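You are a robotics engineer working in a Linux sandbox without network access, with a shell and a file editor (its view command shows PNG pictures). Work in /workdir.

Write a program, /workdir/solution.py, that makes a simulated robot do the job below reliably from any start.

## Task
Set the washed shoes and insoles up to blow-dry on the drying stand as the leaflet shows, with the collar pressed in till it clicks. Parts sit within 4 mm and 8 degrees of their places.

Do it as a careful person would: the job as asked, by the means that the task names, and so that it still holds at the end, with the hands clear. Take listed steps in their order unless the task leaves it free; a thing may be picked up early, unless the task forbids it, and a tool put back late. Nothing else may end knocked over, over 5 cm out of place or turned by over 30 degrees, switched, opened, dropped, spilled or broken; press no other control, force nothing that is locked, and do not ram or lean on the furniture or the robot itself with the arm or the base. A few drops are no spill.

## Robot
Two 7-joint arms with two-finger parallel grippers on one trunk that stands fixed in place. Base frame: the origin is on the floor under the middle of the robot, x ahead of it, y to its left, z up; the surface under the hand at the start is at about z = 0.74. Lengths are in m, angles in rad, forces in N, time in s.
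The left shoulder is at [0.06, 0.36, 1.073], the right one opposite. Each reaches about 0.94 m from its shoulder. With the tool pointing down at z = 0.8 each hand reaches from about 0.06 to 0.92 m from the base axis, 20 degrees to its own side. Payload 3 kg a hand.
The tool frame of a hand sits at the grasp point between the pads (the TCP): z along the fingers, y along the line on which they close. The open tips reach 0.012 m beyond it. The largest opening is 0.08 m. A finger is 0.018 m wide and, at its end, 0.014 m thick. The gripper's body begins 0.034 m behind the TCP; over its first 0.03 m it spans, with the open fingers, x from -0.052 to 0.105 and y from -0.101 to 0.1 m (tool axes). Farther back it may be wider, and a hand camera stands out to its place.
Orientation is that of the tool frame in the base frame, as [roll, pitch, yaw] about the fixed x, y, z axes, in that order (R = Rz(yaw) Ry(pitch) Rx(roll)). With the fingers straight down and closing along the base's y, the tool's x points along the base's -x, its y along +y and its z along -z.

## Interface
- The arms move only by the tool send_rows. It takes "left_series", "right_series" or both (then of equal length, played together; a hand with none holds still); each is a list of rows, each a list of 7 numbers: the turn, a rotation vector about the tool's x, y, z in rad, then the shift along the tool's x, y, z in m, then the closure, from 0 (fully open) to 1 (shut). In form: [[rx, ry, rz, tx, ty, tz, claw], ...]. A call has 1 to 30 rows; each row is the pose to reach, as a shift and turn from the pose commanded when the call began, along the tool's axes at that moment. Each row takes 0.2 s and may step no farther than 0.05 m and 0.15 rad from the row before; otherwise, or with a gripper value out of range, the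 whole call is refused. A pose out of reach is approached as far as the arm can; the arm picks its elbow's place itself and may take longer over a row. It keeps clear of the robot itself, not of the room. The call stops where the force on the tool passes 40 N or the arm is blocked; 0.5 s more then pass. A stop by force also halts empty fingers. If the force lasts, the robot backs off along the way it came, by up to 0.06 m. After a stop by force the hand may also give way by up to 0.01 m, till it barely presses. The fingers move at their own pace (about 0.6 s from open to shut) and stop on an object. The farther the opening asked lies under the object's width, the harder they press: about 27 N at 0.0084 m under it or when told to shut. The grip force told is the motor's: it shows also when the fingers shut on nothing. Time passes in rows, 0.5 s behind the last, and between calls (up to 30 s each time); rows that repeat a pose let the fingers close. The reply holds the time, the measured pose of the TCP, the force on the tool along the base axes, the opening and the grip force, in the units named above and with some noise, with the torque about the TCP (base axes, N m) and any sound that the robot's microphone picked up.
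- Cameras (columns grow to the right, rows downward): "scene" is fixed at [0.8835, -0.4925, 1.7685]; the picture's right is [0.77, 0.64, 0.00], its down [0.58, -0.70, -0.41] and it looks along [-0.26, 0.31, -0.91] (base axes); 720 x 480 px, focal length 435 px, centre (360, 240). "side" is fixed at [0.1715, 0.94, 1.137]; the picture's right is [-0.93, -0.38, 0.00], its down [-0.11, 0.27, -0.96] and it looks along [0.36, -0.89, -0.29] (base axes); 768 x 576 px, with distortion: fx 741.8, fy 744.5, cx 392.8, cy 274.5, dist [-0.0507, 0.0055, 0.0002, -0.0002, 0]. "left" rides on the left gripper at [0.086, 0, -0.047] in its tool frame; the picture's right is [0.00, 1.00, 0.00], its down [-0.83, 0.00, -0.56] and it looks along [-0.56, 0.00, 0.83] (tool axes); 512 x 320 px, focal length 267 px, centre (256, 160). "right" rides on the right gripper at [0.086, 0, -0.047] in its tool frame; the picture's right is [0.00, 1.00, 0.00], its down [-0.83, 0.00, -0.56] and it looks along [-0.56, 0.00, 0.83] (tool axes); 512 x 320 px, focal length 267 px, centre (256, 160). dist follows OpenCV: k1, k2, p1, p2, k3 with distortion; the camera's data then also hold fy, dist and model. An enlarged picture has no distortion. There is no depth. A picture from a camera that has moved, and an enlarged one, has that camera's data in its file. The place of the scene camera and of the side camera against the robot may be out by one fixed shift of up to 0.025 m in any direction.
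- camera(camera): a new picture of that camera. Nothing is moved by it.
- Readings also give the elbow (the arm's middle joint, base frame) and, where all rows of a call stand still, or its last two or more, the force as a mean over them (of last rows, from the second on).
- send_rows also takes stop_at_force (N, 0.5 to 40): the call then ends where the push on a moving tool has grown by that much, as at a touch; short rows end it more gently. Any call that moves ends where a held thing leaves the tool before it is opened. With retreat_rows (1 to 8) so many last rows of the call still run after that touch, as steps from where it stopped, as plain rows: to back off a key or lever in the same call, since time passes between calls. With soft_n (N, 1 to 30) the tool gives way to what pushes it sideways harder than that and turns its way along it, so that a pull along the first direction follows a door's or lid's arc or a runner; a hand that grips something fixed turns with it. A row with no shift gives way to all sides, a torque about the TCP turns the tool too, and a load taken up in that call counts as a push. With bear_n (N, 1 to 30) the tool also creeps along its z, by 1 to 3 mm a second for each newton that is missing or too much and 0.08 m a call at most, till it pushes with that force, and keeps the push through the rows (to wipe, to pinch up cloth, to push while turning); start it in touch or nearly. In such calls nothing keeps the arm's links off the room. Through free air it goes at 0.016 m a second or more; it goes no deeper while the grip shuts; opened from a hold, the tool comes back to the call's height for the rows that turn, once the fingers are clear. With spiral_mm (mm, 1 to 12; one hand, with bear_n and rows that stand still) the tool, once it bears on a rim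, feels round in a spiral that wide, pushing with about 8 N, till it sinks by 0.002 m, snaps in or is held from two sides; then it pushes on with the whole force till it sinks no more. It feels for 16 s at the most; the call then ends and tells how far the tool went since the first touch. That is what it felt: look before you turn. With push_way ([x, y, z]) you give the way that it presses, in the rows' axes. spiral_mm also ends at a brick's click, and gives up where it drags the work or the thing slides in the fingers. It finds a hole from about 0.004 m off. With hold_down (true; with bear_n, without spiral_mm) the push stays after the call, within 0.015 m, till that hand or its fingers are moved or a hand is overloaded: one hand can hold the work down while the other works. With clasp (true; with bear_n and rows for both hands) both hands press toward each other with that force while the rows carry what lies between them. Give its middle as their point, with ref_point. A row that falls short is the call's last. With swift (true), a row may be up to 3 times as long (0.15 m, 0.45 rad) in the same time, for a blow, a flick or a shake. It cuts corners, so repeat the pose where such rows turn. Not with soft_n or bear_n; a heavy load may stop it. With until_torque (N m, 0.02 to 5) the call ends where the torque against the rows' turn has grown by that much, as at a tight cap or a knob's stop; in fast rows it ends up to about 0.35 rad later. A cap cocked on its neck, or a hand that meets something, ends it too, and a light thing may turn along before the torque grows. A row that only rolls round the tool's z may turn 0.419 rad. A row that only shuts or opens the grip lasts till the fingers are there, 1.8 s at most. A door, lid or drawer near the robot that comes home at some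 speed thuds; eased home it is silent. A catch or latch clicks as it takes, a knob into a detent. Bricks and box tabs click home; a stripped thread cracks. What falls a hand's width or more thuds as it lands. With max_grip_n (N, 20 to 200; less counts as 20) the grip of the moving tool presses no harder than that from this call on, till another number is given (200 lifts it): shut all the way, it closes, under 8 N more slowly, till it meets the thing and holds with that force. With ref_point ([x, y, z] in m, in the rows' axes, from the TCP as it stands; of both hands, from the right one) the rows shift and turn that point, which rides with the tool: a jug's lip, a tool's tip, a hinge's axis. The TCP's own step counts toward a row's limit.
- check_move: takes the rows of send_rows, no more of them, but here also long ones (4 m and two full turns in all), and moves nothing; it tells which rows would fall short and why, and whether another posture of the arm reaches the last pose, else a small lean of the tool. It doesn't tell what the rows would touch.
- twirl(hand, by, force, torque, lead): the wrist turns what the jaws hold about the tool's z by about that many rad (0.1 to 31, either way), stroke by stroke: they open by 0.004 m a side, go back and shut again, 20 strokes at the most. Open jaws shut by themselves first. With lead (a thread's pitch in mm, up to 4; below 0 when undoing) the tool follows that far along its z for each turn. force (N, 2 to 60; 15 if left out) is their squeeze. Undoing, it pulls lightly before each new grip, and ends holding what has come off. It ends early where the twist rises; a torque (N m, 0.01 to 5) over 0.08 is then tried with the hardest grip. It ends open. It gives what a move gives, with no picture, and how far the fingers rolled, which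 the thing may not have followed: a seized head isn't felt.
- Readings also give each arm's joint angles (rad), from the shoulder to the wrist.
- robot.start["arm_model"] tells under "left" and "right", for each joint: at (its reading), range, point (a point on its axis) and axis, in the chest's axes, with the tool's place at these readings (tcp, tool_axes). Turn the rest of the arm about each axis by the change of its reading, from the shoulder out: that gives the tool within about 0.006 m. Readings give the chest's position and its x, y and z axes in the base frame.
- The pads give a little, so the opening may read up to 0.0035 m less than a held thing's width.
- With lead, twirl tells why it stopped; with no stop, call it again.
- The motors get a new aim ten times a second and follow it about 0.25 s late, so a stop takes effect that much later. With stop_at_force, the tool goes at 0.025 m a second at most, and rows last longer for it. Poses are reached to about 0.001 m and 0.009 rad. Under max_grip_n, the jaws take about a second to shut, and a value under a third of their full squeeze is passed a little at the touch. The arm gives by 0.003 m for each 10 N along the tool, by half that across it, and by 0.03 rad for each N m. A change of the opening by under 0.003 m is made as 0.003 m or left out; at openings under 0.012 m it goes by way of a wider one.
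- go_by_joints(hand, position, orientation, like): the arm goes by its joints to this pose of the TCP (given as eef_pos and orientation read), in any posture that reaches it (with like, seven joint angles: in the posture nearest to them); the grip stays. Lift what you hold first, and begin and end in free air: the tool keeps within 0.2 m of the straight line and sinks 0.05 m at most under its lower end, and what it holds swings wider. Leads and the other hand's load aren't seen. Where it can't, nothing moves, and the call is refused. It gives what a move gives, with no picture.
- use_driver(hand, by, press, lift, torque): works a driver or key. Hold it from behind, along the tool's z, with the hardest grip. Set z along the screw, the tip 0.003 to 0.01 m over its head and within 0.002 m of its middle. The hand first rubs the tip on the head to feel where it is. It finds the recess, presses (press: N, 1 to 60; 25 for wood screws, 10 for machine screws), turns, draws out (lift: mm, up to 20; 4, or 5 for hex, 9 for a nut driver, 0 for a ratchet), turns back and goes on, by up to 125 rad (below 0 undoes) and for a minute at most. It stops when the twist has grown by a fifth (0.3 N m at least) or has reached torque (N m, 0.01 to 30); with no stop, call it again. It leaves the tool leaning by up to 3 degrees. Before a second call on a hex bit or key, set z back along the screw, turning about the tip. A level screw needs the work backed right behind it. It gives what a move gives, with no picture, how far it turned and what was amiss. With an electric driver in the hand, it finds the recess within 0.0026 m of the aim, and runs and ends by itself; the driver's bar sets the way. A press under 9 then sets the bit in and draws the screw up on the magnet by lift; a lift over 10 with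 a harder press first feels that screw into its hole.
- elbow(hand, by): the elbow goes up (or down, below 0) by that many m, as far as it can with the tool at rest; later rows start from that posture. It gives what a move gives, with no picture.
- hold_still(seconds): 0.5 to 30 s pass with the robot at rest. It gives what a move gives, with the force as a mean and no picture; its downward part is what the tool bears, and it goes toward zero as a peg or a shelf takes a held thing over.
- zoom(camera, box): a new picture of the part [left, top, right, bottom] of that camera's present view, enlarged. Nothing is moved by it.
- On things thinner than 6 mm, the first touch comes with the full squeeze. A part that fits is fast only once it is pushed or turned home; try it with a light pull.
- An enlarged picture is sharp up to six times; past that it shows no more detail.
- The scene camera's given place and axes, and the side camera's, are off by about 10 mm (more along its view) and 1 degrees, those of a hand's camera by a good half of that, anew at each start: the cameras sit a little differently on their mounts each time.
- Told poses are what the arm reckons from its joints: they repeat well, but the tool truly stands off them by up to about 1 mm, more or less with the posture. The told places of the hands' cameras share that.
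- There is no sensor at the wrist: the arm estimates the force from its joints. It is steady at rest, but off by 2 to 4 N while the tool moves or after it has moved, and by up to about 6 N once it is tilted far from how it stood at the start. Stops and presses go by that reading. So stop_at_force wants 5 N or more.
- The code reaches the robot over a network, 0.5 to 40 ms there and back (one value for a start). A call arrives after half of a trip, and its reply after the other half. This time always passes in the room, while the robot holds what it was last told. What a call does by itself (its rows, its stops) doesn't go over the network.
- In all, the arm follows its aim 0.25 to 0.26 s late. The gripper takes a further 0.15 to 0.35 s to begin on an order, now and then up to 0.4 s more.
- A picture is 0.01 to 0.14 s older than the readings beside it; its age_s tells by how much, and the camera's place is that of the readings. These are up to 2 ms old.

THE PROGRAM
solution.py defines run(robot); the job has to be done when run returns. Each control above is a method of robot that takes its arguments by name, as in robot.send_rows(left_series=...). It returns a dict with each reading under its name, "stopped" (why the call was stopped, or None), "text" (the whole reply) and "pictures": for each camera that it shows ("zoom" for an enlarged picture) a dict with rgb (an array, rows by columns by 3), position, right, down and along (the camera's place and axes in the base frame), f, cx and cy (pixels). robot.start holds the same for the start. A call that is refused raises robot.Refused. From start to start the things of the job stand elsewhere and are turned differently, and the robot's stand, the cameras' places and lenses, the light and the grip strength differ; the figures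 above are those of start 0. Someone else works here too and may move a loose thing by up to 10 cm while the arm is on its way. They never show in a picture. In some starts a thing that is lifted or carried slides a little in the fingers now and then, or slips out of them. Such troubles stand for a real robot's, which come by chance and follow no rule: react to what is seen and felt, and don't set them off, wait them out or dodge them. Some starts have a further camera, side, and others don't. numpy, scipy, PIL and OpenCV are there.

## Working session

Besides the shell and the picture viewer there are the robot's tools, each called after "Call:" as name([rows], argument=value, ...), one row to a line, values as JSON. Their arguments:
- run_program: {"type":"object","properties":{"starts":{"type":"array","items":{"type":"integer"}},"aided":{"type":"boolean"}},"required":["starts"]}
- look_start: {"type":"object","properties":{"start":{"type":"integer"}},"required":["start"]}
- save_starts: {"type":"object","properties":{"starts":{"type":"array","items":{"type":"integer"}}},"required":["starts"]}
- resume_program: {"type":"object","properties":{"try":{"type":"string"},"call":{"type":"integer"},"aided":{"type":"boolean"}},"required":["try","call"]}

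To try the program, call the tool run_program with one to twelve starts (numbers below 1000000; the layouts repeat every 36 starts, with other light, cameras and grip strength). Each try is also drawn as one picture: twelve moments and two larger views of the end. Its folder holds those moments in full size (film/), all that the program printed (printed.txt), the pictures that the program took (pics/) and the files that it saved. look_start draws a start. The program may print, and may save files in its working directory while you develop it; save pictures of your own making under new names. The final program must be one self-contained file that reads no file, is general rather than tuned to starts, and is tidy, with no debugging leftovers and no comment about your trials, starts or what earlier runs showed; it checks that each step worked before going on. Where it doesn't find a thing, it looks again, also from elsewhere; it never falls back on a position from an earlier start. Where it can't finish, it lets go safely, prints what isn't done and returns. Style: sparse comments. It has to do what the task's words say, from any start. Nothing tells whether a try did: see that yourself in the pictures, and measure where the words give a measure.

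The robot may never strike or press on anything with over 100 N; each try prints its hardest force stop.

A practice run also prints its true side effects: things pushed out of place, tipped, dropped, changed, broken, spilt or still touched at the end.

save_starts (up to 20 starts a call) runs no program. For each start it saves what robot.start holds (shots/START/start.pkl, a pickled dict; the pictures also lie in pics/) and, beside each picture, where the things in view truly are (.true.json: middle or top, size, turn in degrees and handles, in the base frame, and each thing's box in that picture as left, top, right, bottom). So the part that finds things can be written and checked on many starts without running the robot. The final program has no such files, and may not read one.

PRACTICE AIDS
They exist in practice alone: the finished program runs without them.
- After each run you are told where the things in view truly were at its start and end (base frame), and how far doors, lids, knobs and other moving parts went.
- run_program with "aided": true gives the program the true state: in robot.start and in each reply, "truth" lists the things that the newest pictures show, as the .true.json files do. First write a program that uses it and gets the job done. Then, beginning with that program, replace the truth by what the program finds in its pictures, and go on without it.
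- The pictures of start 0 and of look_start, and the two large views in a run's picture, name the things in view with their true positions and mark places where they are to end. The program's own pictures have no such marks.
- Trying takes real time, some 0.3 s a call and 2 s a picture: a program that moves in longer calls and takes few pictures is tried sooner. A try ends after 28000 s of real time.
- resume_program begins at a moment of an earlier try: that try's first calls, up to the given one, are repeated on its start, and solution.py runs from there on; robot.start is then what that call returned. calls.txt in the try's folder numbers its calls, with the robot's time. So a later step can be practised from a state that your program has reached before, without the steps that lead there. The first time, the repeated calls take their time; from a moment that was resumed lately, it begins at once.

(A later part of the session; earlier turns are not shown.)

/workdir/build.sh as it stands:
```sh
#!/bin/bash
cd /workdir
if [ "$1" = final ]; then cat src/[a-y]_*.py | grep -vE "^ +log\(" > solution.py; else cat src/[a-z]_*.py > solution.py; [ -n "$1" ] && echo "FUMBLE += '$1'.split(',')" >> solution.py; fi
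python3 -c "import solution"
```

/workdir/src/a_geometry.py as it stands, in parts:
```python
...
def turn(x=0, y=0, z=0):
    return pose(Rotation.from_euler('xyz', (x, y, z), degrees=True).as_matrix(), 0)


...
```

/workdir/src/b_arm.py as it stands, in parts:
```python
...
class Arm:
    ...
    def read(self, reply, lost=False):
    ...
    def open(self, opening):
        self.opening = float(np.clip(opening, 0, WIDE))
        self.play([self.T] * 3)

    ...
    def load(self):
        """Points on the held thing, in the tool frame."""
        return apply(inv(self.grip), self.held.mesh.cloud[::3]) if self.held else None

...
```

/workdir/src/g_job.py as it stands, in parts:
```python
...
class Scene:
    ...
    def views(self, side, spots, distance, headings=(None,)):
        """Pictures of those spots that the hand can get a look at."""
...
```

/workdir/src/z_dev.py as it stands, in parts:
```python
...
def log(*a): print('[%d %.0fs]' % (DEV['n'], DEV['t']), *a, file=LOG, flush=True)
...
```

Call:
run_program(starts=[114,115,124,121,122,123], aided=true)

```text
start 114: the program ran to its end; ended at 1048 s after 770 calls; force stops 0; side effects: none; picture: runs/061_start114/film.png
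truly, at the start (base frame, m): drying stand middle [0.788, 0.128, 0.761], turned -90.0 degrees; washed green shoe middle [0.615, 0.445, 0.774], turned 117.0 degrees; washed insole middle [0.844, 0.431, 0.782], turned -93.0 degrees; pipe joiner middle [0.701, -0.4, 0.771], turned -39.0 degrees; air spout middle [0.629, -0.154, 0.768], turned 37.0 degrees; washed green shoe middle [0.755, 0.417, 0.774], turned -97.0 degrees; washed insole middle [0.884, 0.43, 0.782], turned -93.0 degrees; pipe joiner middle [0.498, -0.044, 0.771], turned -168.0 degrees; air spout middle [0.789, -0.318, 0.768], turned -76.0 degrees; scent cartridge middle [0.588, -0.271, 0.751], turned 68.0 degrees; travel hair dryer middle [0.774, -0.106, 0.762], turned 14.0 degrees; dryer collar middle [0.705, -0.27, 0.76], turned -88.0 degrees; wooden dryer holder middle [0.816, -0.137, 0.758], turned -86.0 degrees
truly, at the end (base frame, m): drying stand middle [0.788, 0.128, 0.761], turned -90.0 degrees; washed green shoe middle [0.832, 0.187, 0.786], turned -91.0 degrees; washed insole middle [0.684, 0.19, 0.784], turned -90.0 degrees; pipe joiner middle [0.744, 0.06, 0.789], turned 39.0 degrees; air spout middle [0.629, -0.154, 0.768], turned 37.0 degrees; washed green shoe middle [0.745, 0.188, 0.786], turned -90.0 degrees; washed insole middle [0.888, 0.187, 0.784], turned -90.0 degrees; pipe joiner middle [0.832, 0.06, 0.789], turned -26.0 degrees; air spout middle [0.789, -0.318, 0.768], turned -76.0 degrees; scent cartridge middle [0.588, -0.271, 0.751], turned 68.0 degrees; travel hair dryer middle [0.774, -0.106, 0.762], turned 14.0 degrees; dryer collar middle [0.705, -0.27, 0.76], turned -88.0 degrees
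Cannot go on: test over
Not in place: spout, spout, cartridge, collar, dryer
sho 1.3/0/0 sho 0.9/-1/0 ins 1.9/0/3 ins 2.8/0/5 joi 0.5/0/0 joi 0.5/0/0 spo 282.5/127/0 spo 328.1/127/0 car 334.0/-22/0 col 280.9/0/0 dry 111.9/104/85
real 555 robot 1048 calls 769 q3 1.32

start 115: the program ran to its end; ended at 849 s after 596 calls; force stops 0; side effects: none; picture: runs/061_start115/film.png
truly, at the start (base frame, m): drying stand middle [0.753, 0.018, 0.761], turned -91.0 degrees; washed green shoe middle [0.477, 0.273, 0.774], turned 11.0 degrees; washed insole middle [0.869, 0.341, 0.782], turned -85.0 degrees; pipe joiner middle [0.691, -0.467, 0.771], turned 16.0 degrees; air spout middle [0.7, -0.256, 0.768], turned -118.0 degrees; washed green shoe middle [0.674, 0.375, 0.774], turned 54.0 degrees; washed insole middle [0.909, 0.345, 0.782], turned -85.0 degrees; pipe joiner middle [0.56, -0.288, 0.771], turned 100.0 degrees; air spout middle [0.702, -0.346, 0.768], turned -177.0 degrees; scent cartridge middle [0.853, -0.436, 0.751], turned 152.0 degrees; travel hair dryer middle [0.842, -0.312, 0.761], turned 37.0 degrees; dryer collar middle [0.461, -0.159, 0.76], turned -56.0 degrees
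truly, at the end (base frame, m): drying stand middle [0.753, 0.018, 0.761], turned -91.0 degrees; washed green shoe middle [0.798, 0.076, 0.786], turned -92.0 degrees; washed insole middle [0.651, 0.082, 0.784], turned -91.0 degrees; pipe joiner middle [0.707, -0.049, 0.789], turned -175.0 degrees; air spout middle [0.7, -0.256, 0.768], turned -118.0 degrees; washed green shoe middle [0.71, 0.078, 0.786], turned -91.0 degrees; washed insole middle [0.858, 0.076, 0.784], turned -91.0 degrees; pipe joiner middle [0.795, -0.051, 0.789], turned -95.0 degrees; air spout middle [0.702, -0.346, 0.768], turned -177.0 degrees; scent cartridge middle [0.853, -0.436, 0.751], turned 152.0 degrees; travel hair dryer middle [0.842, -0.312, 0.761], turned 37.0 degrees; dryer collar middle [0.461, -0.159, 0.76], turned -56.0 degrees
Cannot go on: test over
Not in place: spout, spout, cartridge, collar, dryer
sho 0.9/0/0 sho 0.9/-1/0 ins 1.5/0/3 ins 1.7/0/5 joi 0.3/0/0 joi 0.3/0/0 spo 251.3/-27/0 spo 267.1/-27/0 car 338.9/63/0 col 294.2/0/0 dry 204.7/128/85
real 450 robot 849 calls 595 q3 1.33

start 124: the program ran to its end; ended at 2092 s after 1308 calls; force stops 0; side effects: none; picture: runs/061_start124/film.png
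truly, at the start (base frame, m): drying stand middle [0.642, -0.113, 0.761], turned 175.0 degrees; washed green shoe middle [0.522, 0.156, 0.774], turned 39.0 degrees; washed insole middle [0.82, 0.207, 0.782], turned -88.0 degrees; pipe joiner middle [0.753, -0.321, 0.771], turned -90.0 degrees; air spout middle [0.523, -0.327, 0.768], turned 61.0 degrees; washed green shoe middle [0.697, 0.285, 0.774], turned -88.0 degrees; washed insole middle [0.86, 0.209, 0.782], turned -88.0 degrees; pipe joiner middle [0.813, -0.425, 0.771], turned -36.0 degrees; air spout middle [0.658, -0.304, 0.768], turned 24.0 degrees; scent cartridge middle [0.668, -0.545, 0.751], turned 75.0 degrees; travel hair dryer middle [0.859, -0.524, 0.762], turned -55.0 degrees; dryer collar middle [0.655, -0.445, 0.76], turned -35.0 degrees; wooden insole holder middle [0.841, 0.208, 0.76], turned -88.0 degrees; wooden dryer holder middle [0.838, -0.34, 0.758], turned -90.0 degrees
truly, at the end (base frame, m): drying stand middle [0.642, -0.113, 0.761], turned 175.0 degrees; washed green shoe middle [0.705, -0.074, 0.786], turned 175.0 degrees; washed insole middle [0.713, -0.015, 0.784], turned 175.0 degrees; pipe joiner middle [0.578, -0.063, 0.789], turned 166.0 degrees; air spout middle [0.523, -0.327, 0.768], turned 61.0 degrees; washed green shoe middle [0.697, -0.162, 0.786], turned 175.0 degrees; washed insole middle [0.693, -0.221, 0.784], turned 175.0 degrees; pipe joiner middle [0.981, -0.351, 0.755], turned -130.0 degrees; air spout middle [0.658, -0.304, 0.768], turned 24.0 degrees; scent cartridge middle [0.668, -0.545, 0.751], turned 75.0 degrees; travel hair dryer middle [0.859, -0.524, 0.762], turned -55.0 degrees; dryer collar middle [0.655, -0.445, 0.76], turned -35.0 degrees
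Cannot go on: there is no way to bring the joiner to its place
Not in place: joiner, spout, spout, cartridge, collar, dryer
sho 0.6/0/0 sho 0.9/0/0 ins 2.0/0/5 ins 1.4/0/4 joi 0.3/0/0 joi 87.9/0/0 spo 248.0/-151/0 spo 168.0/-151/0 car 471.1/80/0 col 374.3/0/0 dry 585.8/130/85
real 998 robot 2092 calls 1307 q3 0.81

start 121: the program ran to its end; ended at 822 s after 618 calls; force stops 0; side effects: none; picture: runs/061_start121/film.png
truly, at the start (base frame, m): drying stand middle [0.621, 0.084, 0.761], turned 7.0 degrees; washed green shoe middle [0.42, 0.351, 0.774], turned -75.0 degrees; washed insole middle [0.773, 0.367, 0.782], turned -105.0 degrees; pipe joiner middle [0.539, -0.131, 0.771], turned -124.0 degrees; air spout middle [0.524, -0.359, 0.768], turned 97.0 degrees; washed green shoe middle [0.602, 0.352, 0.774], turned -114.0 degrees; washed insole middle [0.812, 0.357, 0.782], turned -105.0 degrees; pipe joiner middle [0.564, -0.454, 0.771], turned 137.0 degrees; air spout middle [0.608, -0.209, 0.768], turned -166.0 degrees; scent cartridge middle [0.388, -0.093, 0.751], turned 48.0 degrees; travel hair dryer middle [0.747, -0.347, 0.761], turned -167.0 degrees; dryer collar middle [0.386, -0.296, 0.76], turned -144.0 degrees; wooden dryer holder middle [0.738, -0.19, 0.758], turned -90.0 degrees; wooden insole holder middle [0.794, 0.362, 0.76], turned -105.0 degrees
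truly, at the end (base frame, m): drying stand middle [0.621, 0.084, 0.761], turned 7.0 degrees; washed green shoe middle [0.565, 0.033, 0.786], turned 7.0 degrees; washed insole middle [0.548, 0.179, 0.784], turned 7.0 degrees; pipe joiner middle [0.694, 0.048, 0.789], turned -117.0 degrees; air spout middle [0.524, -0.359, 0.768], turned 97.0 degrees; washed green shoe middle [0.556, 0.12, 0.786], turned 7.0 degrees; washed insole middle [0.573, -0.027, 0.784], turned 7.0 degrees; pipe joiner middle [0.683, 0.135, 0.789], turned 141.0 degrees; air spout middle [0.608, -0.209, 0.768], turned -166.0 degrees; scent cartridge middle [0.388, -0.093, 0.751], turned 48.0 degrees; travel hair dryer middle [0.747, -0.347, 0.761], turned -167.0 degrees; dryer collar middle [0.386, -0.296, 0.76], turned -144.0 degrees
Cannot go on: test over
Not in place: spout, spout, cartridge, collar, dryer
sho 2.1/0/0 sho 0.5/0/0 ins 1.8/0/3 ins 1.4/0/3 joi 0.6/0/0 joi 0.8/0/0 spo 263.5/-173/0 spo 346.8/-173/0 car 412.1/41/0 col 540.1/0/0 dry 464.4/-174/85
real 447 robot 822 calls 617 q3 0.52

start 122: the program ran to its end; ended at 1245 s after 802 calls; force stops 0; side effects: none; picture: runs/061_start122/film.png
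truly, at the start (base frame, m): drying stand middle [0.563, -0.086, 0.761], turned -20.0 degrees; washed green shoe middle [0.494, 0.156, 0.774], turned 8.0 degrees; washed insole middle [0.721, 0.205, 0.782], turned -88.0 degrees; pipe joiner middle [0.61, -0.559, 0.771], turned -98.0 degrees; air spout middle [0.385, -0.525, 0.768], turned -176.0 degrees; washed green shoe middle [0.582, 0.318, 0.774], turned -44.0 degrees; washed insole middle [0.761, 0.207, 0.782], turned -88.0 degrees; pipe joiner middle [0.679, -0.451, 0.771], turned -70.0 degrees; air spout middle [0.643, -0.352, 0.768], turned -75.0 degrees; scent cartridge middle [0.428, -0.375, 0.751], turned -133.0 degrees; travel hair dryer middle [0.885, -0.452, 0.762], turned -63.0 degrees; dryer collar middle [0.554, -0.403, 0.76], turned 172.0 degrees; wooden insole holder middle [0.743, 0.206, 0.76], turned -88.0 degrees; wooden dryer holder middle [0.738, -0.34, 0.758], turned -90.0 degrees; leaflet middle [0.917, -0.082, 0.873], turned -88.0 degrees
truly, at the end (base frame, m): drying stand middle [0.563, -0.086, 0.761], turned -20.0 degrees; washed green shoe middle [0.492, -0.107, 0.786], turned -21.0 degrees; washed insole middle [0.542, 0.032, 0.784], turned -20.0 degrees; pipe joiner middle [0.61, -0.559, 0.771], turned -98.0 degrees; air spout middle [0.385, -0.525, 0.768], turned -176.0 degrees; washed green shoe middle [0.523, -0.024, 0.786], turned -19.0 degrees; washed insole middle [0.972, 0.256, 0.742], turned -108.0 degrees; pipe joiner middle [0.679, -0.451, 0.771], turned -70.0 degrees; air spout middle [0.643, -0.352, 0.768], turned -75.0 degrees; scent cartridge middle [0.428, -0.375, 0.751], turned -133.0 degrees; travel hair dryer middle [0.885, -0.452, 0.762], turned -63.0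 degrees; dryer collar middle [0.554, -0.403, 0.76], turned 172.0 degrees; wooden dryer holder middle [0.738, -0.34, 0.758], turned -90.0 degrees
Cannot go on: there is no way to bring the insole to its place
Not in place: insole, joiner, joiner, spout, spout, cartridge, collar, dryer
sho 0.7/-1/0 sho 0.6/1/0 ins 205.5/0/5 ins 1.1/0/5 joi 308.5/0/0 joi 385.3/0/0 spo 231.5/-55/0 spo 304.6/-55/0 car 356.3/67/0 col 304.6/0/0 dry 357.0/-43/85
real 602 robot 1245 calls 801 q3 0.87

start 123: the program ran to its end; ended at 839 s after 599 calls; force stops 0; side effects: none; picture: runs/061_start123/film.png
truly, at the start (base frame, m): drying stand middle [0.453, 0.021, 0.761], turned 177.0 degrees; washed green shoe middle [0.401, 0.35, 0.774], turned 95.0 degrees; washed insole middle [0.733, 0.288, 0.782], turned -94.0 degrees; pipe joiner middle [0.509, -0.231, 0.771], turned 119.0 degrees; air spout middle [0.414, -0.3, 0.768], turned -97.0 degrees; washed green shoe middle [0.609, 0.306, 0.774], turned -82.0 degrees; washed insole middle [0.773, 0.285, 0.782], turned -94.0 degrees; pipe joiner middle [0.742, -0.066, 0.771], turned -152.0 degrees; air spout middle [0.61, -0.165, 0.768], turned -152.0 degrees; scent cartridge middle [0.659, -0.415, 0.751], turned 145.0 degrees; travel hair dryer middle [0.83, -0.287, 0.761], turned 125.0 degrees; dryer collar middle [0.569, -0.327, 0.76], turned 154.0 degrees; wooden dryer holder middle [0.738, -0.24, 0.758], turned -90.0 degrees; wooden insole holder middle [0.755, 0.287, 0.76], turned -94.0 degrees
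truly, at the end (base frame, m): drying stand middle [0.453, 0.021, 0.761], turned 177.0 degrees; washed green shoe middle [0.511, -0.025, 0.786], turned 178.0 degrees; washed insole middle [0.51, -0.086, 0.784], turned 178.0 degrees; pipe joiner middle [0.383, -0.02, 0.789], turned 108.0 degrees; air spout middle [0.414, -0.3, 0.768], turned -97.0 degrees; washed green shoe middle [0.514, 0.062, 0.786], turned 177.0 degrees; washed insole middle [0.518, 0.121, 0.784], turned 177.0 degrees; pipe joiner middle [0.388, 0.068, 0.789], turned -61.0 degrees; air spout middle [0.61, -0.165, 0.768], turned -152.0 degrees; scent cartridge middle [0.659, -0.415, 0.751], turned 145.0 degrees; travel hair dryer middle [0.83, -0.287, 0.761], turned 125.0 degrees; dryer collar middle [0.569, -0.327, 0.76], turned 154.0 degrees
Cannot go on: test over
Not in place: spout, spout, cartridge, collar, dryer
sho 0.8/0/0 sho 1.0/1/0 ins 1.0/0/3 ins 2.1/1/4 joi 0.9/0/0 joi 0.4/0/0 spo 301.5/31/0 spo 243.8/31/0 car 556.1/-32/0 col 432.9/0/0 dry 642.0/-52/85
real 469 robot 839 calls 598 q3 0.77
```

```bash
cd /workdir; for s in 114 124 122; do echo == $s; grep -E "DRAG|ASIDE|dragged|MISHAP|40 N|TRUTH off|plan .* (inf|[5-9][0-9]\.)" runs/061_start$s/log.txt | cut -c1-150 | head -28; done
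```

```text
== 114
[58 75s] TRUTH off leaflet 11.5 [1026.  107.  133.] -88.0 0
[171 232s] MISHAP FUMBLED insole
[174 236s] TRUTH off washed insole 255.4 [648. 519.   2.] -101.0 90
[199 273s] plan insole 50.9 1 Stop
[218 308s] MISHAP FUMBLED insole
[223 315s] TRUTH off washed insole 433.0 [603.  88.   2.] -102.0 90
[249 356s] plan insole 88.7 1 Handover
[342 471s] plan insole 56.4 1 Handover
[373 510s] TRUTH off washed insole 8.1 [502. -48. 202.] -70.0 30
[461 625s] MISHAP FUMBLED joiner
[466 634s] TRUTH off pipe joiner 461.7 [401. -49.  15.] 114.0 90
[521 712s] MISHAP FUMBLED joiner
[524 715s] TRUTH off pipe joiner 245.9 [646. -31.  14.] 140.0 90
[643 880s] plan joiner inf 0 []
[643 880s] ASIDE joiner left [646. -32.  14.] [450.9   2.5  14.6  91.2 -84.1 -86.5]
[673 925s] MISHAP there is no way to bring the joiner to its place
[677 931s] TRUTH off pipe joiner 416.7 [420.   3.  15.] 95.0 90
== 124
[47 72s] TRUTH off leaflet 18.0 [1018.  -66.  133.] -88.0 0
[66 106s] TRUTH off washed green shoe 59.4 [689. 226.  34.] -82.0 0
[66 106s] MISHAP the shoe is not where it was
[158 238s] TRUTH off washed green shoe 36.4 [ 696. -162.   46.] 175.0 0
[166 252s] MISHAP the shoe slipped out of the fingers
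[220 344s] MISHAP FUMBLED insole
[224 352s] TRUTH off washed insole 327.3 [552. 105.   2.] -92.0 90
[266 416s] MISHAP FUMBLED insole
[269 421s] TRUTH off washed insole 191.0 [742. 131.   2.] -111.0 90
[300 469s] plan insole 56.3 1 Handover
[362 556s] plan insole 56.7 1 Handover
[445 677s] MISHAP FUMBLED joiner
[448 682s] TRUTH off pipe joiner 463.2 [815.  38.  15.] 58.0 90
[522 778s] MISHAP FUMBLED joiner
[526 784s] TRUTH off pipe joiner 423.4 [ 981. -351.   15.] -130.0 90
[552 824s] plan joiner inf 0 []
[557 840s] DRAG left [815.  39.  15.] [-130.   35.    0.] True [817.2  38.5  51.3  25.    0.  -90. ]
[562 857s]   dragged [-130.6   34.5    0.2] [ 0.3 -2.4 -2.2] 0.0
[563 858s] MISHAP there is no way to bring the joiner to its place
[567 864s] TRUTH off pipe joiner 422.7 [813.  37.  15.] 56.0 90
[598 912s] plan joiner inf 0 []
[598 912s] DRAG left [813.  38.  15.] [-117.   67.    0.] True [814.1  37.   51.1   0.  -25.  -30. ]
[602 932s]   dragged [-116.7   68.6    0.1] [-0.2 -1.8 -1.4] 0.0
[603 933s] MISHAP there is no way to bring the joiner to its place
[609 943s] TRUTH off pipe joiner 424.4 [811.  38.  14.] 56.0 90
[634 981s] plan joiner inf 0 []
[634 981s] DRAG left [811.  40.  14.] [-130.   35.    0.] True [812.5  38.6  50.9 -25.    0.   30. ]
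[638 1000s]   dragged [-130.8   34.8    0. ] [ 1.7 -1.4 -1.1] 0.0
== 122
[139 189s] MISHAP FUMBLED insole
[141 192s] TRUTH off washed insole 258.9 [972. 256.   2.] -108.0 90
[187 262s] MISHAP FUMBLED insole
[192 271s] TRUTH off washed insole 402.3 [570. 241.   2.] -57.0 90
[217 306s] plan insole 56.8 1 Handover
[282 396s] plan insole inf 0 []
[282 396s] MISHAP there is no way to bring the insole to its place
[317 456s] plan insole inf 0 []
[317 456s] MISHAP there is no way to bring the insole to its place
[349 507s] plan insole inf 0 []
[349 507s] MISHAP there is no way to bring the insole to its place
[381 559s] plan insole inf 0 []
[381 559s] MISHAP there is no way to bring the insole to its place
[413 610s] plan insole inf 0 []
[413 610s] MISHAP there is no way to bring the insole to its place
[445 661s] plan insole inf 0 []
[445 661s] MISHAP there is no way to bring the insole to its place
[477 712s] plan insole inf 0 []
[477 712s] MISHAP there is no way to bring the insole to its place
[509 764s] plan insole inf 0 []
[509 764s] MISHAP there is no way to bring the insole to its place
[541 816s] plan insole inf 0 []
[541 816s] MISHAP there is no way to bring the insole to its place
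[573 869s] plan insole inf 0 []
[573 869s] MISHAP there is no way to bring the insole to its place
[577 879s] TRUTH off air spout 9.9 [ 643. -352.   28.] -75.0 0
[605 921s] plan insole inf 0 []
[605 921s] MISHAP there is no way to bring the insole to its place
```

```bash
cd /workdir; for d in runs/052_* runs/057_*; do echo "$(basename $d) $(grep -E 'TRUE spout' $d/log.txt | cut -d']' -f2- | sed 's/TRUE spout//' | tr '\n' ' ') $(grep -oE 'spo [0-9./-]+' $d/printed.txt | tr '\n' ' ')"; done; ls start0 start0/pics
```

```text
052_start109   [-3.   2.  -2.5] -1.0 4   [-3.6  2.1 -2.5] -1.0 4  spo 4.4/-1/4 spo 4.9/-1/4 
052_start110   [-2.6  0.5 -2.5] 1.0 4   [-2.7  1.5 -2.5] -1.0 4  spo 3.7/1/4 spo 4.0/-1/4 
052_start112   [-3.   1.4 -2.5] 0.0 4   [-3.4  1.5 -2.5] -2.0 4  spo 4.2/0/4 spo 4.5/-2/4 
052_start113   [-2.4  2.3 -2.5] -3.0 4   [-2.   2.3 -2.5] -2.0 4  spo 4.2/-3/4 spo 4.0/-2/4 
052_start114   [-2.5  0.3 -2.5] -1.0 4   [-1.5  1.3 -2.5] -1.0 4  spo 3.6/-1/4 spo 3.2/-1/4 
052_start115   [-2.7 -0.1 -2.5] 0.0 4   [-2.7 -0.  -2.5] -1.0 4  spo 3.7/0/4 spo 3.7/-1/4 
052_start116   [-2.2  0.4 -2.5] -1.0 4   [-3.1 -0.6 -2.5] 0.0 4  spo 3.4/-1/4 spo 4.0/0/4 
052_start117   [-3.   0.2 -2.5] 1.0 4   [-3.5  0.2 -2.5] 0.0 4  spo 3.9/1/4 spo 4.3/0/4 
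052_start118   [-2.7 -0.3 -2.5] 0.0 4   [-3.2 -0.2 -2.5] 0.0 4  spo 3.7/0/4 spo 4.1/0/4 
052_start119   [-3.  -1.3 -2.5] 2.0 4   [-2.9 -1.8 -2.5] 1.0 4  spo 4.1/2/4 spo 4.2/1/4 
052_start120   [-3.   0.9 -2.5] -2.0 4   [-2.7  0.1 -2.5] 0.0 4  spo 4.0/-2/4 spo 3.7/0/4 
052_start122   [-2.2 -0.8 -2.5] 0.0 4   [-3.5  1.3 -2.5] -2.0 4  spo 3.5/0/4 spo 4.5/-2/4 
057_start121   [-2.5  0.6 -2.5] 0.0 4   [-2.8  1.3 -2.5] -2.0 4  spo 3.6/0/4 spo 4.0/-2/4 
057_start123   [-3.6 -0.1 -2.5] 0.0 4   [-2.8  1.1 -2.5] -2.0 4  spo 4.4/0/4 spo 4.0/-2/4 
057_start124   [-3.3  0.4 -2.5] 0.0 4   [-2.8 -0.2 -2.5] 1.0 4  spo 4.2/0/4 spo 3.8/1/4 
057_start125   [-2.6  1.9 -2.5] -2.0 4   [-1.7  1.1 -2.5] -2.0 4  spo 4.1/-2/4 spo 3.2/-2/4 
057_start126   [-3.  -0.  -2.5] -1.0 4   [-3.3  0.  -2.5] 0.0 4  spo 3.9/-1/4 spo 4.1/0/4 
057_start127   [-2.3  0.1 -2.5] -1.0 4   [-2.4 -0.9 -2.5] 0.0 4  spo 3.4/-1/4 spo 3.6/0/4 
057_start128   [-2.9  0.8 -2.5] -1.0 4   [-3.4 -0.  -2.5] -1.0 4  spo 3.9/-1/4 spo 4.3/-1/4 
057_start129   [-2.5 -0.4 -2.5] 1.0 4   [-2.9  0.7 -2.5] -1.0 4  spo 3.6/1/4 spo 3.9/-1/4 
057_start130   [-3.2  1.  -2.5] -1.0 4   [-2.1  1.  -2.5] -1.0 4  spo 4.2/-1/4 spo 3.4/-1/4 
057_start131   [-3.5  0.2 -2.5] 0.0 4   [-3.   0.2 -2.5] 0.0 4  spo 4.3/0/4 spo 3.9/0/4 
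057_start144   [-2.5 -1.2 -2.5] 2.0 4   [-2.  -0.9 -2.5] 1.0 4  spo 3.7/2/4 spo 3.3/1/4 
057_start147   [-2.6  2.7 -2.5] -2.0 4   [-2.6  1.7 -2.5] -2.0 4  spo 4.5/-2/4 spo 4.0/-2/4 
start0:
pics

start0/pics:
000_left.json
000_left.png
000_right.json
000_right.png
000_scene.json
000_scene.png
000_side.json
000_side.png
```

View /workdir/runs/057_start128/film.png

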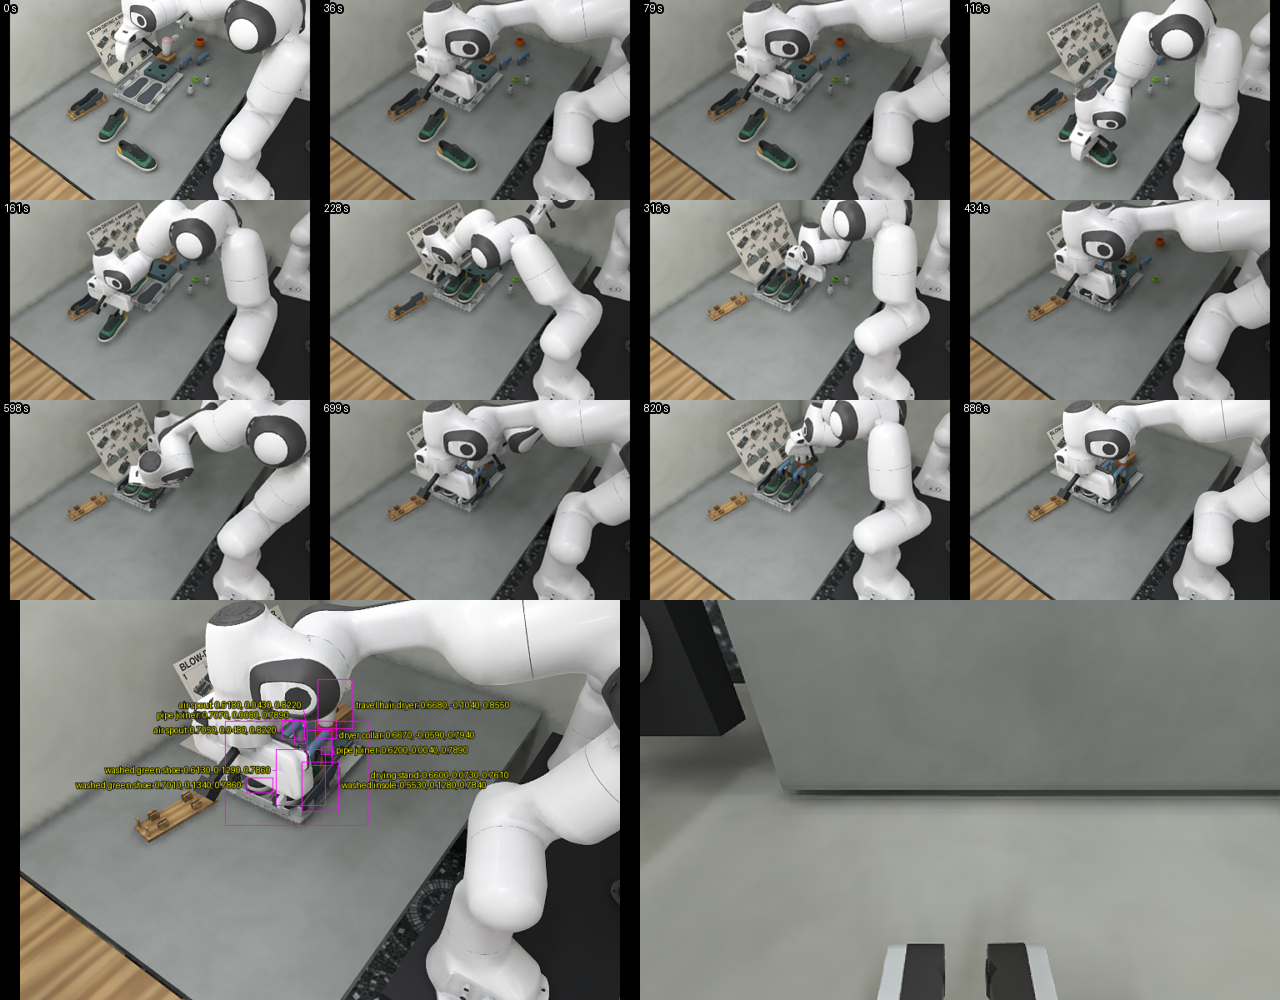

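```bash
cd /workdir; for d in runs/057_start12[4-9]; do grep -E 'TRUE' $d/log.txt | cut -d']' -f2- | head -11 | tr '\n' ';'; echo; echo; done; sed -n 225,302p src/a_geometry.py; ls shots | head -50; ls shots/0 shots/0/pics 2>/dev/null; python3 -c "
import json,glob
f=glob.glob('shots/*/pics/*scene*.true.json')[0]; d=json.load(open(f)); print(f); print(json.dumps(d)[:3000])"
```

```text
 TRUE shoe [-0.7  1.   0.5] 0.0 0; TRUE shoe [-0.1 -0.6  0.5] 0.0 0; TRUE insole [-1.7 -1.   0.8] 0.0 5; TRUE insole [-0.3  1.1  0.8] 0.0 4; TRUE joiner [-0.8  0.9  0. ] 0 3; TRUE joiner [-1.2  0.1  0. ] 0 3; TRUE spout [-3.3  0.4 -2.5] 0.0 4; TRUE spout [-2.8 -0.2 -2.5] 1.0 4; TRUE cartridge [ 0.8 -0.4 -0.2] 0.0 0; TRUE collar [-0.3  0.5  0. ] 0 0; TRUE dryer [ 2.5 -0.6 -0.6] -1.0 3;

 TRUE shoe [0.2 1.8 0.5] 0.0 0; TRUE shoe [ 0.2 -0.1  0.5] 0.0 0; TRUE insole [-0.3 -1.   0.8] 0.0 3; TRUE insole [-0.4  1.5  0.8] 0.0 5; TRUE joiner [-1.   0.1  0. ] 0 3; TRUE joiner [-0.2  0.3  0. ] 0 2; TRUE spout [-2.6  1.9 -2.5] -2.0 4; TRUE spout [-1.7  1.1 -2.5] -2.0 4; TRUE cartridge [-0.5 -0.  -0.2] 0.0 0; TRUE collar [-0.5 -0.   0. ] 0 0; TRUE dryer [ 2.1  0.6 -0.6] 0.0 2;

 TRUE shoe [0.9 0.8 0.5] 0.0 0; TRUE shoe [-0.3 -0.2  0.5] 0.0 0; TRUE insole [ 1.4 -0.9  0.8] 0.0 3; TRUE insole [-0.9  1.4  0.8] 0.0 5; TRUE joiner [-0.5  0.   0. ] 0 3; TRUE joiner [-0.8  0.   0. ] 0 3; TRUE spout [-3.  -0.  -2.5] -1.0 4; TRUE spout [-3.3  0.  -2.5] 0.0 4; TRUE cartridge [ 0.3  0.7 -0.2] 0.0 0; TRUE collar [0.3 0.7 0. ] 0 0; TRUE dryer [ 1.8  0.8 -0.6] 1.0 2;

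 TRUE shoe [-0.3 -0.2  0.5] 0.0 0; TRUE shoe [0.4 0.  0.5] 0.0 0; TRUE insole [ 0.8 -2.6  0.8] 0.0 5; TRUE insole [-0.5  0.8  0.8] 0.0 5; TRUE joiner [-0.7 -1.2  0. ] 0 3; TRUE joiner [-0.1 -1.   0. ] 0 3; TRUE spout [-2.3  0.1 -2.5] -1.0 4; TRUE spout [-2.4 -0.9 -2.5] 0.0 4; TRUE cartridge [-0.3  0.1 -0.2] -1.0 0; TRUE collar [-0.  -0.8  0. ] 0 0; TRUE dryer [ 2.7 -1.3 -0.6] 0.0 2;

 TRUE shoe [1.  0.2 0.5] 0.0 0; TRUE shoe [0.5 0.4 0.5] 0.0 0; TRUE insole [-0.2 -1.4  0.8] 0.0 3; TRUE insole [ 0.3 -1.9  0.8] 0.0 3; TRUE joiner [-1.4  0.8  0. ] 0 3; TRUE joiner [-0.9 -0.1  0. ] 0 3; TRUE spout [-2.9  0.8 -2.5] -1.0 4; TRUE spout [-3.4 -0.  -2.5] -1.0 4; TRUE cartridge [-1.1  0.6 -0.2] 0.0 0; TRUE collar [-0.1  0.5  0. ] 0 0; TRUE dryer [ 2.4 -0.8 -0.6] -1.0 3;

 TRUE shoe [0.3 0.4 0.5] 0.0 0; TRUE shoe [1.  0.5 0.5] 0.0 0; TRUE insole [ 3.1 -0.2  0.8] 0.0 3; TRUE insole [-1.   2.   0.8] 0.0 5; TRUE joiner [-1.  -0.5  0. ] 0 3; TRUE joiner [-0.4 -0.3  0. ] 0 2; TRUE spout [-2.5 -0.4 -2.5] 1.0 4; TRUE spout [-2.9  0.7 -2.5] -1.0 4; TRUE cartridge [ 0.9 -1.2 -0.2] 0.0 0; TRUE collar [-0.1 -0.3  0. ] 0 0; TRUE dryer [ 2.4 -0.1 -0.6] 0.0 2;

        parts.append(([k * sole + (-62.25, side * 44.3, 12.3) for k in (1, 0)], 'f'))
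        parts += slot(side * 102.4, 12, (-15.3, -110.6), (30.9, -151.8), 'w')
    return Mesh(*parts)


def shoe_mesh():
    rings = [mirrored(np.transpose(ring)) for ring in (
        ((89.9, 83, 64.1, 34.9, 5.1, -34.9, -63.3, -82.1, -89.1),
         (0, 18.1, 27.8, 28.1, 28.6, 31, 27.1, 14.2, 0), (0, 0, 0, 0, 0, 0, 0.5, 4, 6.5)),
        ((93.6, 85.7, 65.2, 35.1, 4.6, -35.8, -64, -83.9, -92.7),
         (0, 20.4, 29.6, 30, 29.9, 34, 28.7, 13.7, 0), (7.9, 7.6, 6.6, 8.4, 8.5, 9.6, 11.1, 16, 19.2)),
        ((87.9, 81.1, 63.9, 35.5, 2.2, -34, -64.6, -84.1, -90.2),
         (0, 16.4, 24.4, 25, 25.9, 31.4, 27.5, 15.2, 0), (22.6, 22.8, 23.4, 22, 19.7, 17.7, 18, 21.6, 24.3)),
        ((88.5, 82.2, 64.3, 38.7, 11.5, -30.1, -58.7, -80, -83.4),
         (0, 16.8, 23.9, 25.1, 25.8, 28.8, 27.2, 13.2, 0), (38.6, 35.5, 36.1, 35, 37.1, 30.9, 26.2, 30.1, 26.7)),
        ((82.2, 76.1, 62.9, 39.4, 16.3, -4.8, -32, -45.8, -49.8),
         (0, 12.7, 19.9, 22.1, 23.3, 21.5, 17.7, 9.8, 0), (61.7, 63.3, 54.3, 49.9, 60.1, 51.9, 38.3, 36, 35)),
        ((79.9, 73.6, 62.3, 33.8, 16.8, -3.3, -29.9, -38.1, -41.9),
         (0, 11.5, 18.9, 18.7, 22.5, 19.6, 14.7, 8.4, 0), (66.3, 66, 58.2, 56.3, 67.1, 59, 45.4, 41.6, 41.8)))]
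    mesh = Mesh(([np.zeros((32, 3)), *rings, np.tile((10, 0, 48), (32, 1))], 'wwwgggg'), crease=-2)
    ring, x = np.arange(len(mesh.colours)) // 32, mesh.middles[:, 0]
    mesh.colours[(ring >= 3) & (x > 62)] = 'y'
    mesh.colours[(ring >= 3) & (x < -68) | (ring >= 5)] = 'k'
    return mesh


def insole_mesh():
    outline = [(-79.9, 9.2), (-69.1, 1.3), (-55, 0), (30, 0), (44.8, 3.6), (59.4, 10.9), (70.9, 22), (78.5, 33.7),
               (82.7, 43), (78.2, 54.1), (68.1, 60.5), (56, 62.5), (39.9, 60.7), (22, 55.9), (-1.7, 44.1),
               (-28, 41.1), (-52, 41.2), (-68, 38), (-80.5, 28.3), (-83, 18)]
    return Mesh(moved(prism(outline, (-1.95, 1.95), 'n'), turn(x=90)))


def joiner_mesh():
    return Mesh(lathe([(0, 0), (9, 0), (10, 1), (10, 24), (14.5, 24), (14.5, 38), (10, 38), (10, 61), (9.2, 62),
                       (7.7, 62), (0, 62)], 'wwwwwwwwwk'))


def spout_mesh():
    arc = np.linspace(0, np.pi / 2, 6)
    way = [(37.5, 26, 0, 11), *[(28.1 + 9.4 * np.cos(a), 36.6 + 9.4 * np.sin(a), a, 11) for a in arc],
           *[(-31.2 - 9.4 * np.sin(a), 36.6 + 9.4 * np.cos(a), a + np.pi / 2, 11) for a in arc],
           (-40.6, 19, np.pi, 11), (-40.6, 0, np.pi, 8.4), (-40.6, 0, np.pi, 0)]
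    tube = [apply(shift(x, 0, z) @ turn(y=-np.degrees(a)), lathe([(r, 0)], '', sides=20)[0][0]) for x, z, a, r in way]
    return Mesh(lathe([(0, 0), (14, 0), (14, 26), (0, 26)], 'wwb', 37.5), (tube, 'b'))


def cartridge_mesh():
    holes = [lathe([(2.35, 6.05), (0, 6.05)], 'k', 16.6 * np.cos(a), 16.6 * np.sin(a), 8)
             for a in np.arange(12) * np.pi / 6]
    return Mesh(lathe([(0, 0), (22.1, 0), (22.1, 6), (0, 6)], 'l'), block(0, 0, 9.8, 2.9, (6, 22.5), 'l'), *holes)


def collar_mesh():
    return Mesh(lathe([(16, 0), (22.4, 0), (22.4, 8), (28, 8), (28, 40), (20.3, 40), (20.3, 12), (16, 12), (16, 0)],
                      'o'))


def dryer_mesh():
    barrel = lathe([(0, 0), (20, 0), (20, 30), (20.6, 30.5), (25.6, 62), (27.8, 90), (28.2, 111.8), (26, 126),
                    (19.4, 135.5), (10, 138.1), (0, 139.3)], 'mmmwwwpppp')
    handle = lathe([(13.45, 20), (13.45, 63.5), (17.25, 63.5), (17.25, 101), (13.45, 101), (13.45, 112.7),
                    (0, 112.7)], 'pcccpp', sides=16)
    return Mesh(barrel, moved(handle, shift(z=92.35) @ turn(y=86.25)), block(43, 0, 7, 4, (108, 112), 'w'))


def rack_mesh():
    return Mesh(block(0, 0, 100, 32, (0, 10), 'd'),
                *[part for y in (-20, 20) for part in slot(y, 10, (-50.2, 45.2), (-91.4, 91.4), 'd')])


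def holder_mesh():
    return Mesh(block(0, 0, 45, 45, (0, 36), 'd'), lathe([(20.6, 36.05), (0, 36.05)], 'h'))


def leaflet_mesh():
    return Mesh(moved(block(0, 150, 210, 150, (-1, 0), 'c'), shift(0, -95.5, 2) @ turn(x=61.3)),
                moved(block(0, 134, 210, 134, (0, 1), 'c'), shift(0, 96.5, 0) @ turn(x=100.3)))
0
1
10
11
12
13
14
15
16
17
18
19
2
20
21
22
23
3
4
5
6
7
8
9
shots/0:
pics
start.pkl

shots/0/pics:
000_left.json
000_left.png
000_left.true.json
000_right.json
000_right.png
000_right.true.json
000_scene.json
000_scene.png
000_scene.true.json
000_side.json
000_side.png
000_side.true.json
shots/3/pics/000_scene.true.json
{"time_s": 0.0, "things": [{"name": "drying stand", "centre": [0.628, 0.055, 0.761], "size": [0.34, 0.23, 0.042], "yaw": -89.0, "tilt": 0, "foot_top_z": [0.74, 0.782], "box": [266, 199, 409, 344]}, {"name": "washed green shoe", "centre": [0.455, 0.346, 0.774], "size": [0.185, 0.067, 0.068], "yaw": -42.0, "tilt": 0, "foot_top_z": [0.74, 0.808], "box": [431, 298, 513, 336]}, {"name": "washed insole", "centre": [0.716, 0.365, 0.782], "size": [0.164, 0.004, 0.063], "yaw": -90.0, "tilt": 3, "foot_top_z": [0.75, 0.813], "box": [362, 351, 410, 425]}, {"name": "pipe joiner", "centre": [0.576, -0.216, 0.771], "size": [0.029, 0.029, 0.062], "yaw": -150.0, "tilt": 0, "foot_top_z": [0.74, 0.802], "box": [297, 170, 308, 190]}, {"name": "air spout", "centre": [0.386, -0.192, 0.768], "size": [0.103, 0.028, 0.057], "yaw": 3.0, "tilt": 0, "foot_top_z": [0.74, 0.797], "box": [348, 146, 377, 175]}, {"name": "washed green shoe", "centre": [0.625, 0.352, 0.774], "size": [0.185, 0.067, 0.068], "yaw": -85.0, "tilt": 0, "foot_top_z": [0.74, 0.808], "box": [383, 323, 450, 398]}, {"name": "washed insole", "centre": [0.756, 0.365, 0.782], "size": [0.164, 0.004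, 0.063], "yaw": -90.0, "tilt": 3, "foot_top_z": [0.75, 0.813], "box": [346, 362, 394, 438]}, {"name": "pipe joiner", "centre": [0.499, -0.254, 0.771], "size": [0.029, 0.029, 0.062], "yaw": 63.0, "tilt": 0, "foot_top_z": [0.74, 0.802], "box": [314, 151, 324, 171]}, {"name": "air spout", "centre": [0.663, -0.268, 0.768], "size": [0.103, 0.028, 0.057], "yaw": 93.0, "tilt": 0, "foot_top_z": [0.74, 0.797], "box": [253, 167, 279, 201]}, {"name": "scent cartridge", "centre": [0.364, -0.265, 0.751], "size": [0.044, 0.044, 0.023], "yaw": -36.0, "tilt": 0, "foot_top_z": [0.74, 0.763], "box": [349, 141, 363, 153]}, {"name": "travel hair dryer", "centre": [0.762, -0.275, 0.817], "size": [0.141, 0.056, 0.14], "yaw": -117.0, "tilt": 2, "foot_top_z": [0.744, 0.89], "box": [210, 153, 238, 214]}, {"name": "dryer collar", "centre": [0.427, 0.084, 0.76], "size": [0.056, 0.056, 0.04], "yaw": 47.0, "tilt": 0, "foot_top_z": [0.74, 0.78]}, {"name": "wooden insole holder", "centre": [0.738, 0.365, 0.76], "size": [0.2, 0.064, 0.04], "yaw": -90.0, "tilt": 0, "foot_top_z": [0.74, 0.78], "box": [337, 349, 418, 451]}, {"name": "leaflet", "centre": [0.93, 0.08, 0.873], "size": [0.42, 0.193, 0.265], "yaw": -90.0, "tilt": 0, "foot_top_z": [0.74, 1.005], "box": [125, 216, 318, 451]}, {"name": "wooden dryer holder", "centre": [0.782, -0.235, 0.758], "size": [0.09, 0.09, 0.036], "yaw": -117.0, "tilt": 0, "foot_top_z": [0.74, 0.776], "box": [212, 193, 251, 231]}]}
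```

```bash
cd /workdir; cat > tmp/t3.py <<'E'
from tools.off import *
import glob,re
for f in sorted(glob.glob('/workdir/runs/05[27]*')):
    D=pickle.load(open(f+'/views.pkl','rb'))
    L=open(f+'/log.txt').read().split('\n')
    ev=[(int(l[1:].split()[0]),l.split()[4][:3]) for l in L if ' TAKE ' in l]
    st=None; ser={-1:[],1:[]}
    for d in D:
        for t in d['truth'] or []:
            if t['name']=='drying stand': st=t
        for t in d['truth'] or []:
            if t['name']=='air spout' and st and t['tilt']>=3 and abs(t['centre'][2]-.822)<.0015:
                p=(np.array(t['centre'])-st['centre'])*1000@turn(z=st['yaw'])[:3,:3]
                y=(t['yaw']-st['yaw']+180)%360-180
                s=ser[int(np.sign(p[1]))]
                last=[e[1] for e in ev if e[0]<=d['n']][-1]
                if not s or s[-1][1]!=y: s.append((f"{d['n']}{last}",y))
    print(f[-12:],' '.join('%s:%d'%a for a in ser[-1]),'|',' '.join('%s:%d'%a for a in ser[1]), '| end',D[-1]['n'])
E
./build.sh; ./py tmp/t3.py
```

```text
052_start109 381spo:0 524dry:-1 | 346spo:0 381spo:-1 | end 547
052_start110 425spo:0 511car:1 | 359spo:0 425spo:-1 | end 599
052_start112 345spo:0 451ins:1 593dry:2 690spo:0 | 311spo:0 438ins:1 487col:2 640spo:-1 690spo:-2 | end 710
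052_start113 460spo:-1 531col:-2 650dry:-3 | 420spo:0 460spo:-1 531col:-2 | end 678
052_start114 453spo:0 490car:1 606dry:2 712dry:3 738dry:4 803spo:-1 | 409spo:0 659dry:-1 | end 824
052_start115 438spo:-1 502col:0 | 400spo:0 438spo:1 502col:2 565dry:3 695spo:-1 | end 713
052_start116 522spo:0 680spo:-1 | 408spo:1 557car:2 631dry:3 680spo:0 | end 706
052_start117 410spo:0 634spo:1 | 370spo:-1 480col:-2 589dry:-3 634spo:0 | end 654
052_start118 407spo:0 443spo:-1 647ins:-2 751spo:0 | 443spo:1 609dry:2 651ins:1 686ins:2 795spo:0 | end 816
052_start119 497spo:1 586col:2 | 459spo:1 497spo:2 586col:4 665spo:1 | end 782
052_start120 347spo:-1 488dry:-2 | 311spo:-1 410col:0 | end 509
052_start122 371spo:-1 438col:0 | 333spo:-1 438col:-2 | end 577
057_start121 719spo:0 | 758spo:0 802car:-1 921dry:-2 | end 951
057_start123 372spo:0 405spo:-1 530dry:-2 580spo:0 | 405spo:0 477col:-1 580spo:-2 | end 598
057_start124 457spo:0 491spo:-1 609dry:-2 683dry:-3 722spo:0 | 502spo:1 616dry:2 683dry:3 748spo:1 | end 769
057_start125 386spo:-1 465col:-2 | 352spo:-1 542dry:-2 | end 620
057_start126 339spo:-1 519dry:-2 593spo:-3 635spo:-1 | 304spo:-1 413col:-2 519dry:-3 593spo:0 | end 653
057_start127 636spo:-1 | 596spo:0 702col:1 773dry:2 823spo:0 | end 847
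057_start128 406spo:0 440car:1 496col:2 531dry:3 595ins:4 643spo:0 681spo:-1 | 366spo:-1 440car:-2 607ins:-3 676spo:-2 690spo:-1 | end 709
057_start129 390spo:0 458col:1 | 346spo:0 390spo:-1 458col:-2 536dry:-3 577spo:-1 | end 596
057_start130 370spo:0 447col:-1 | 330spo:0 447col:-1 | end 543
057_start131 589spo:-1 661col:-2 743dry:-3 796spo:-2 808spo:0 | 547spo:1 589spo:2 808spo:3 874spo:0 | end 902
057_start144 354spo:1 466col:2 | 391spo:0 426car:1 | end 541
057_start147 458spo:0 500car:-1 539col:-2 | 391spo:0 458spo:-1 574dry:-2 | end 601
```

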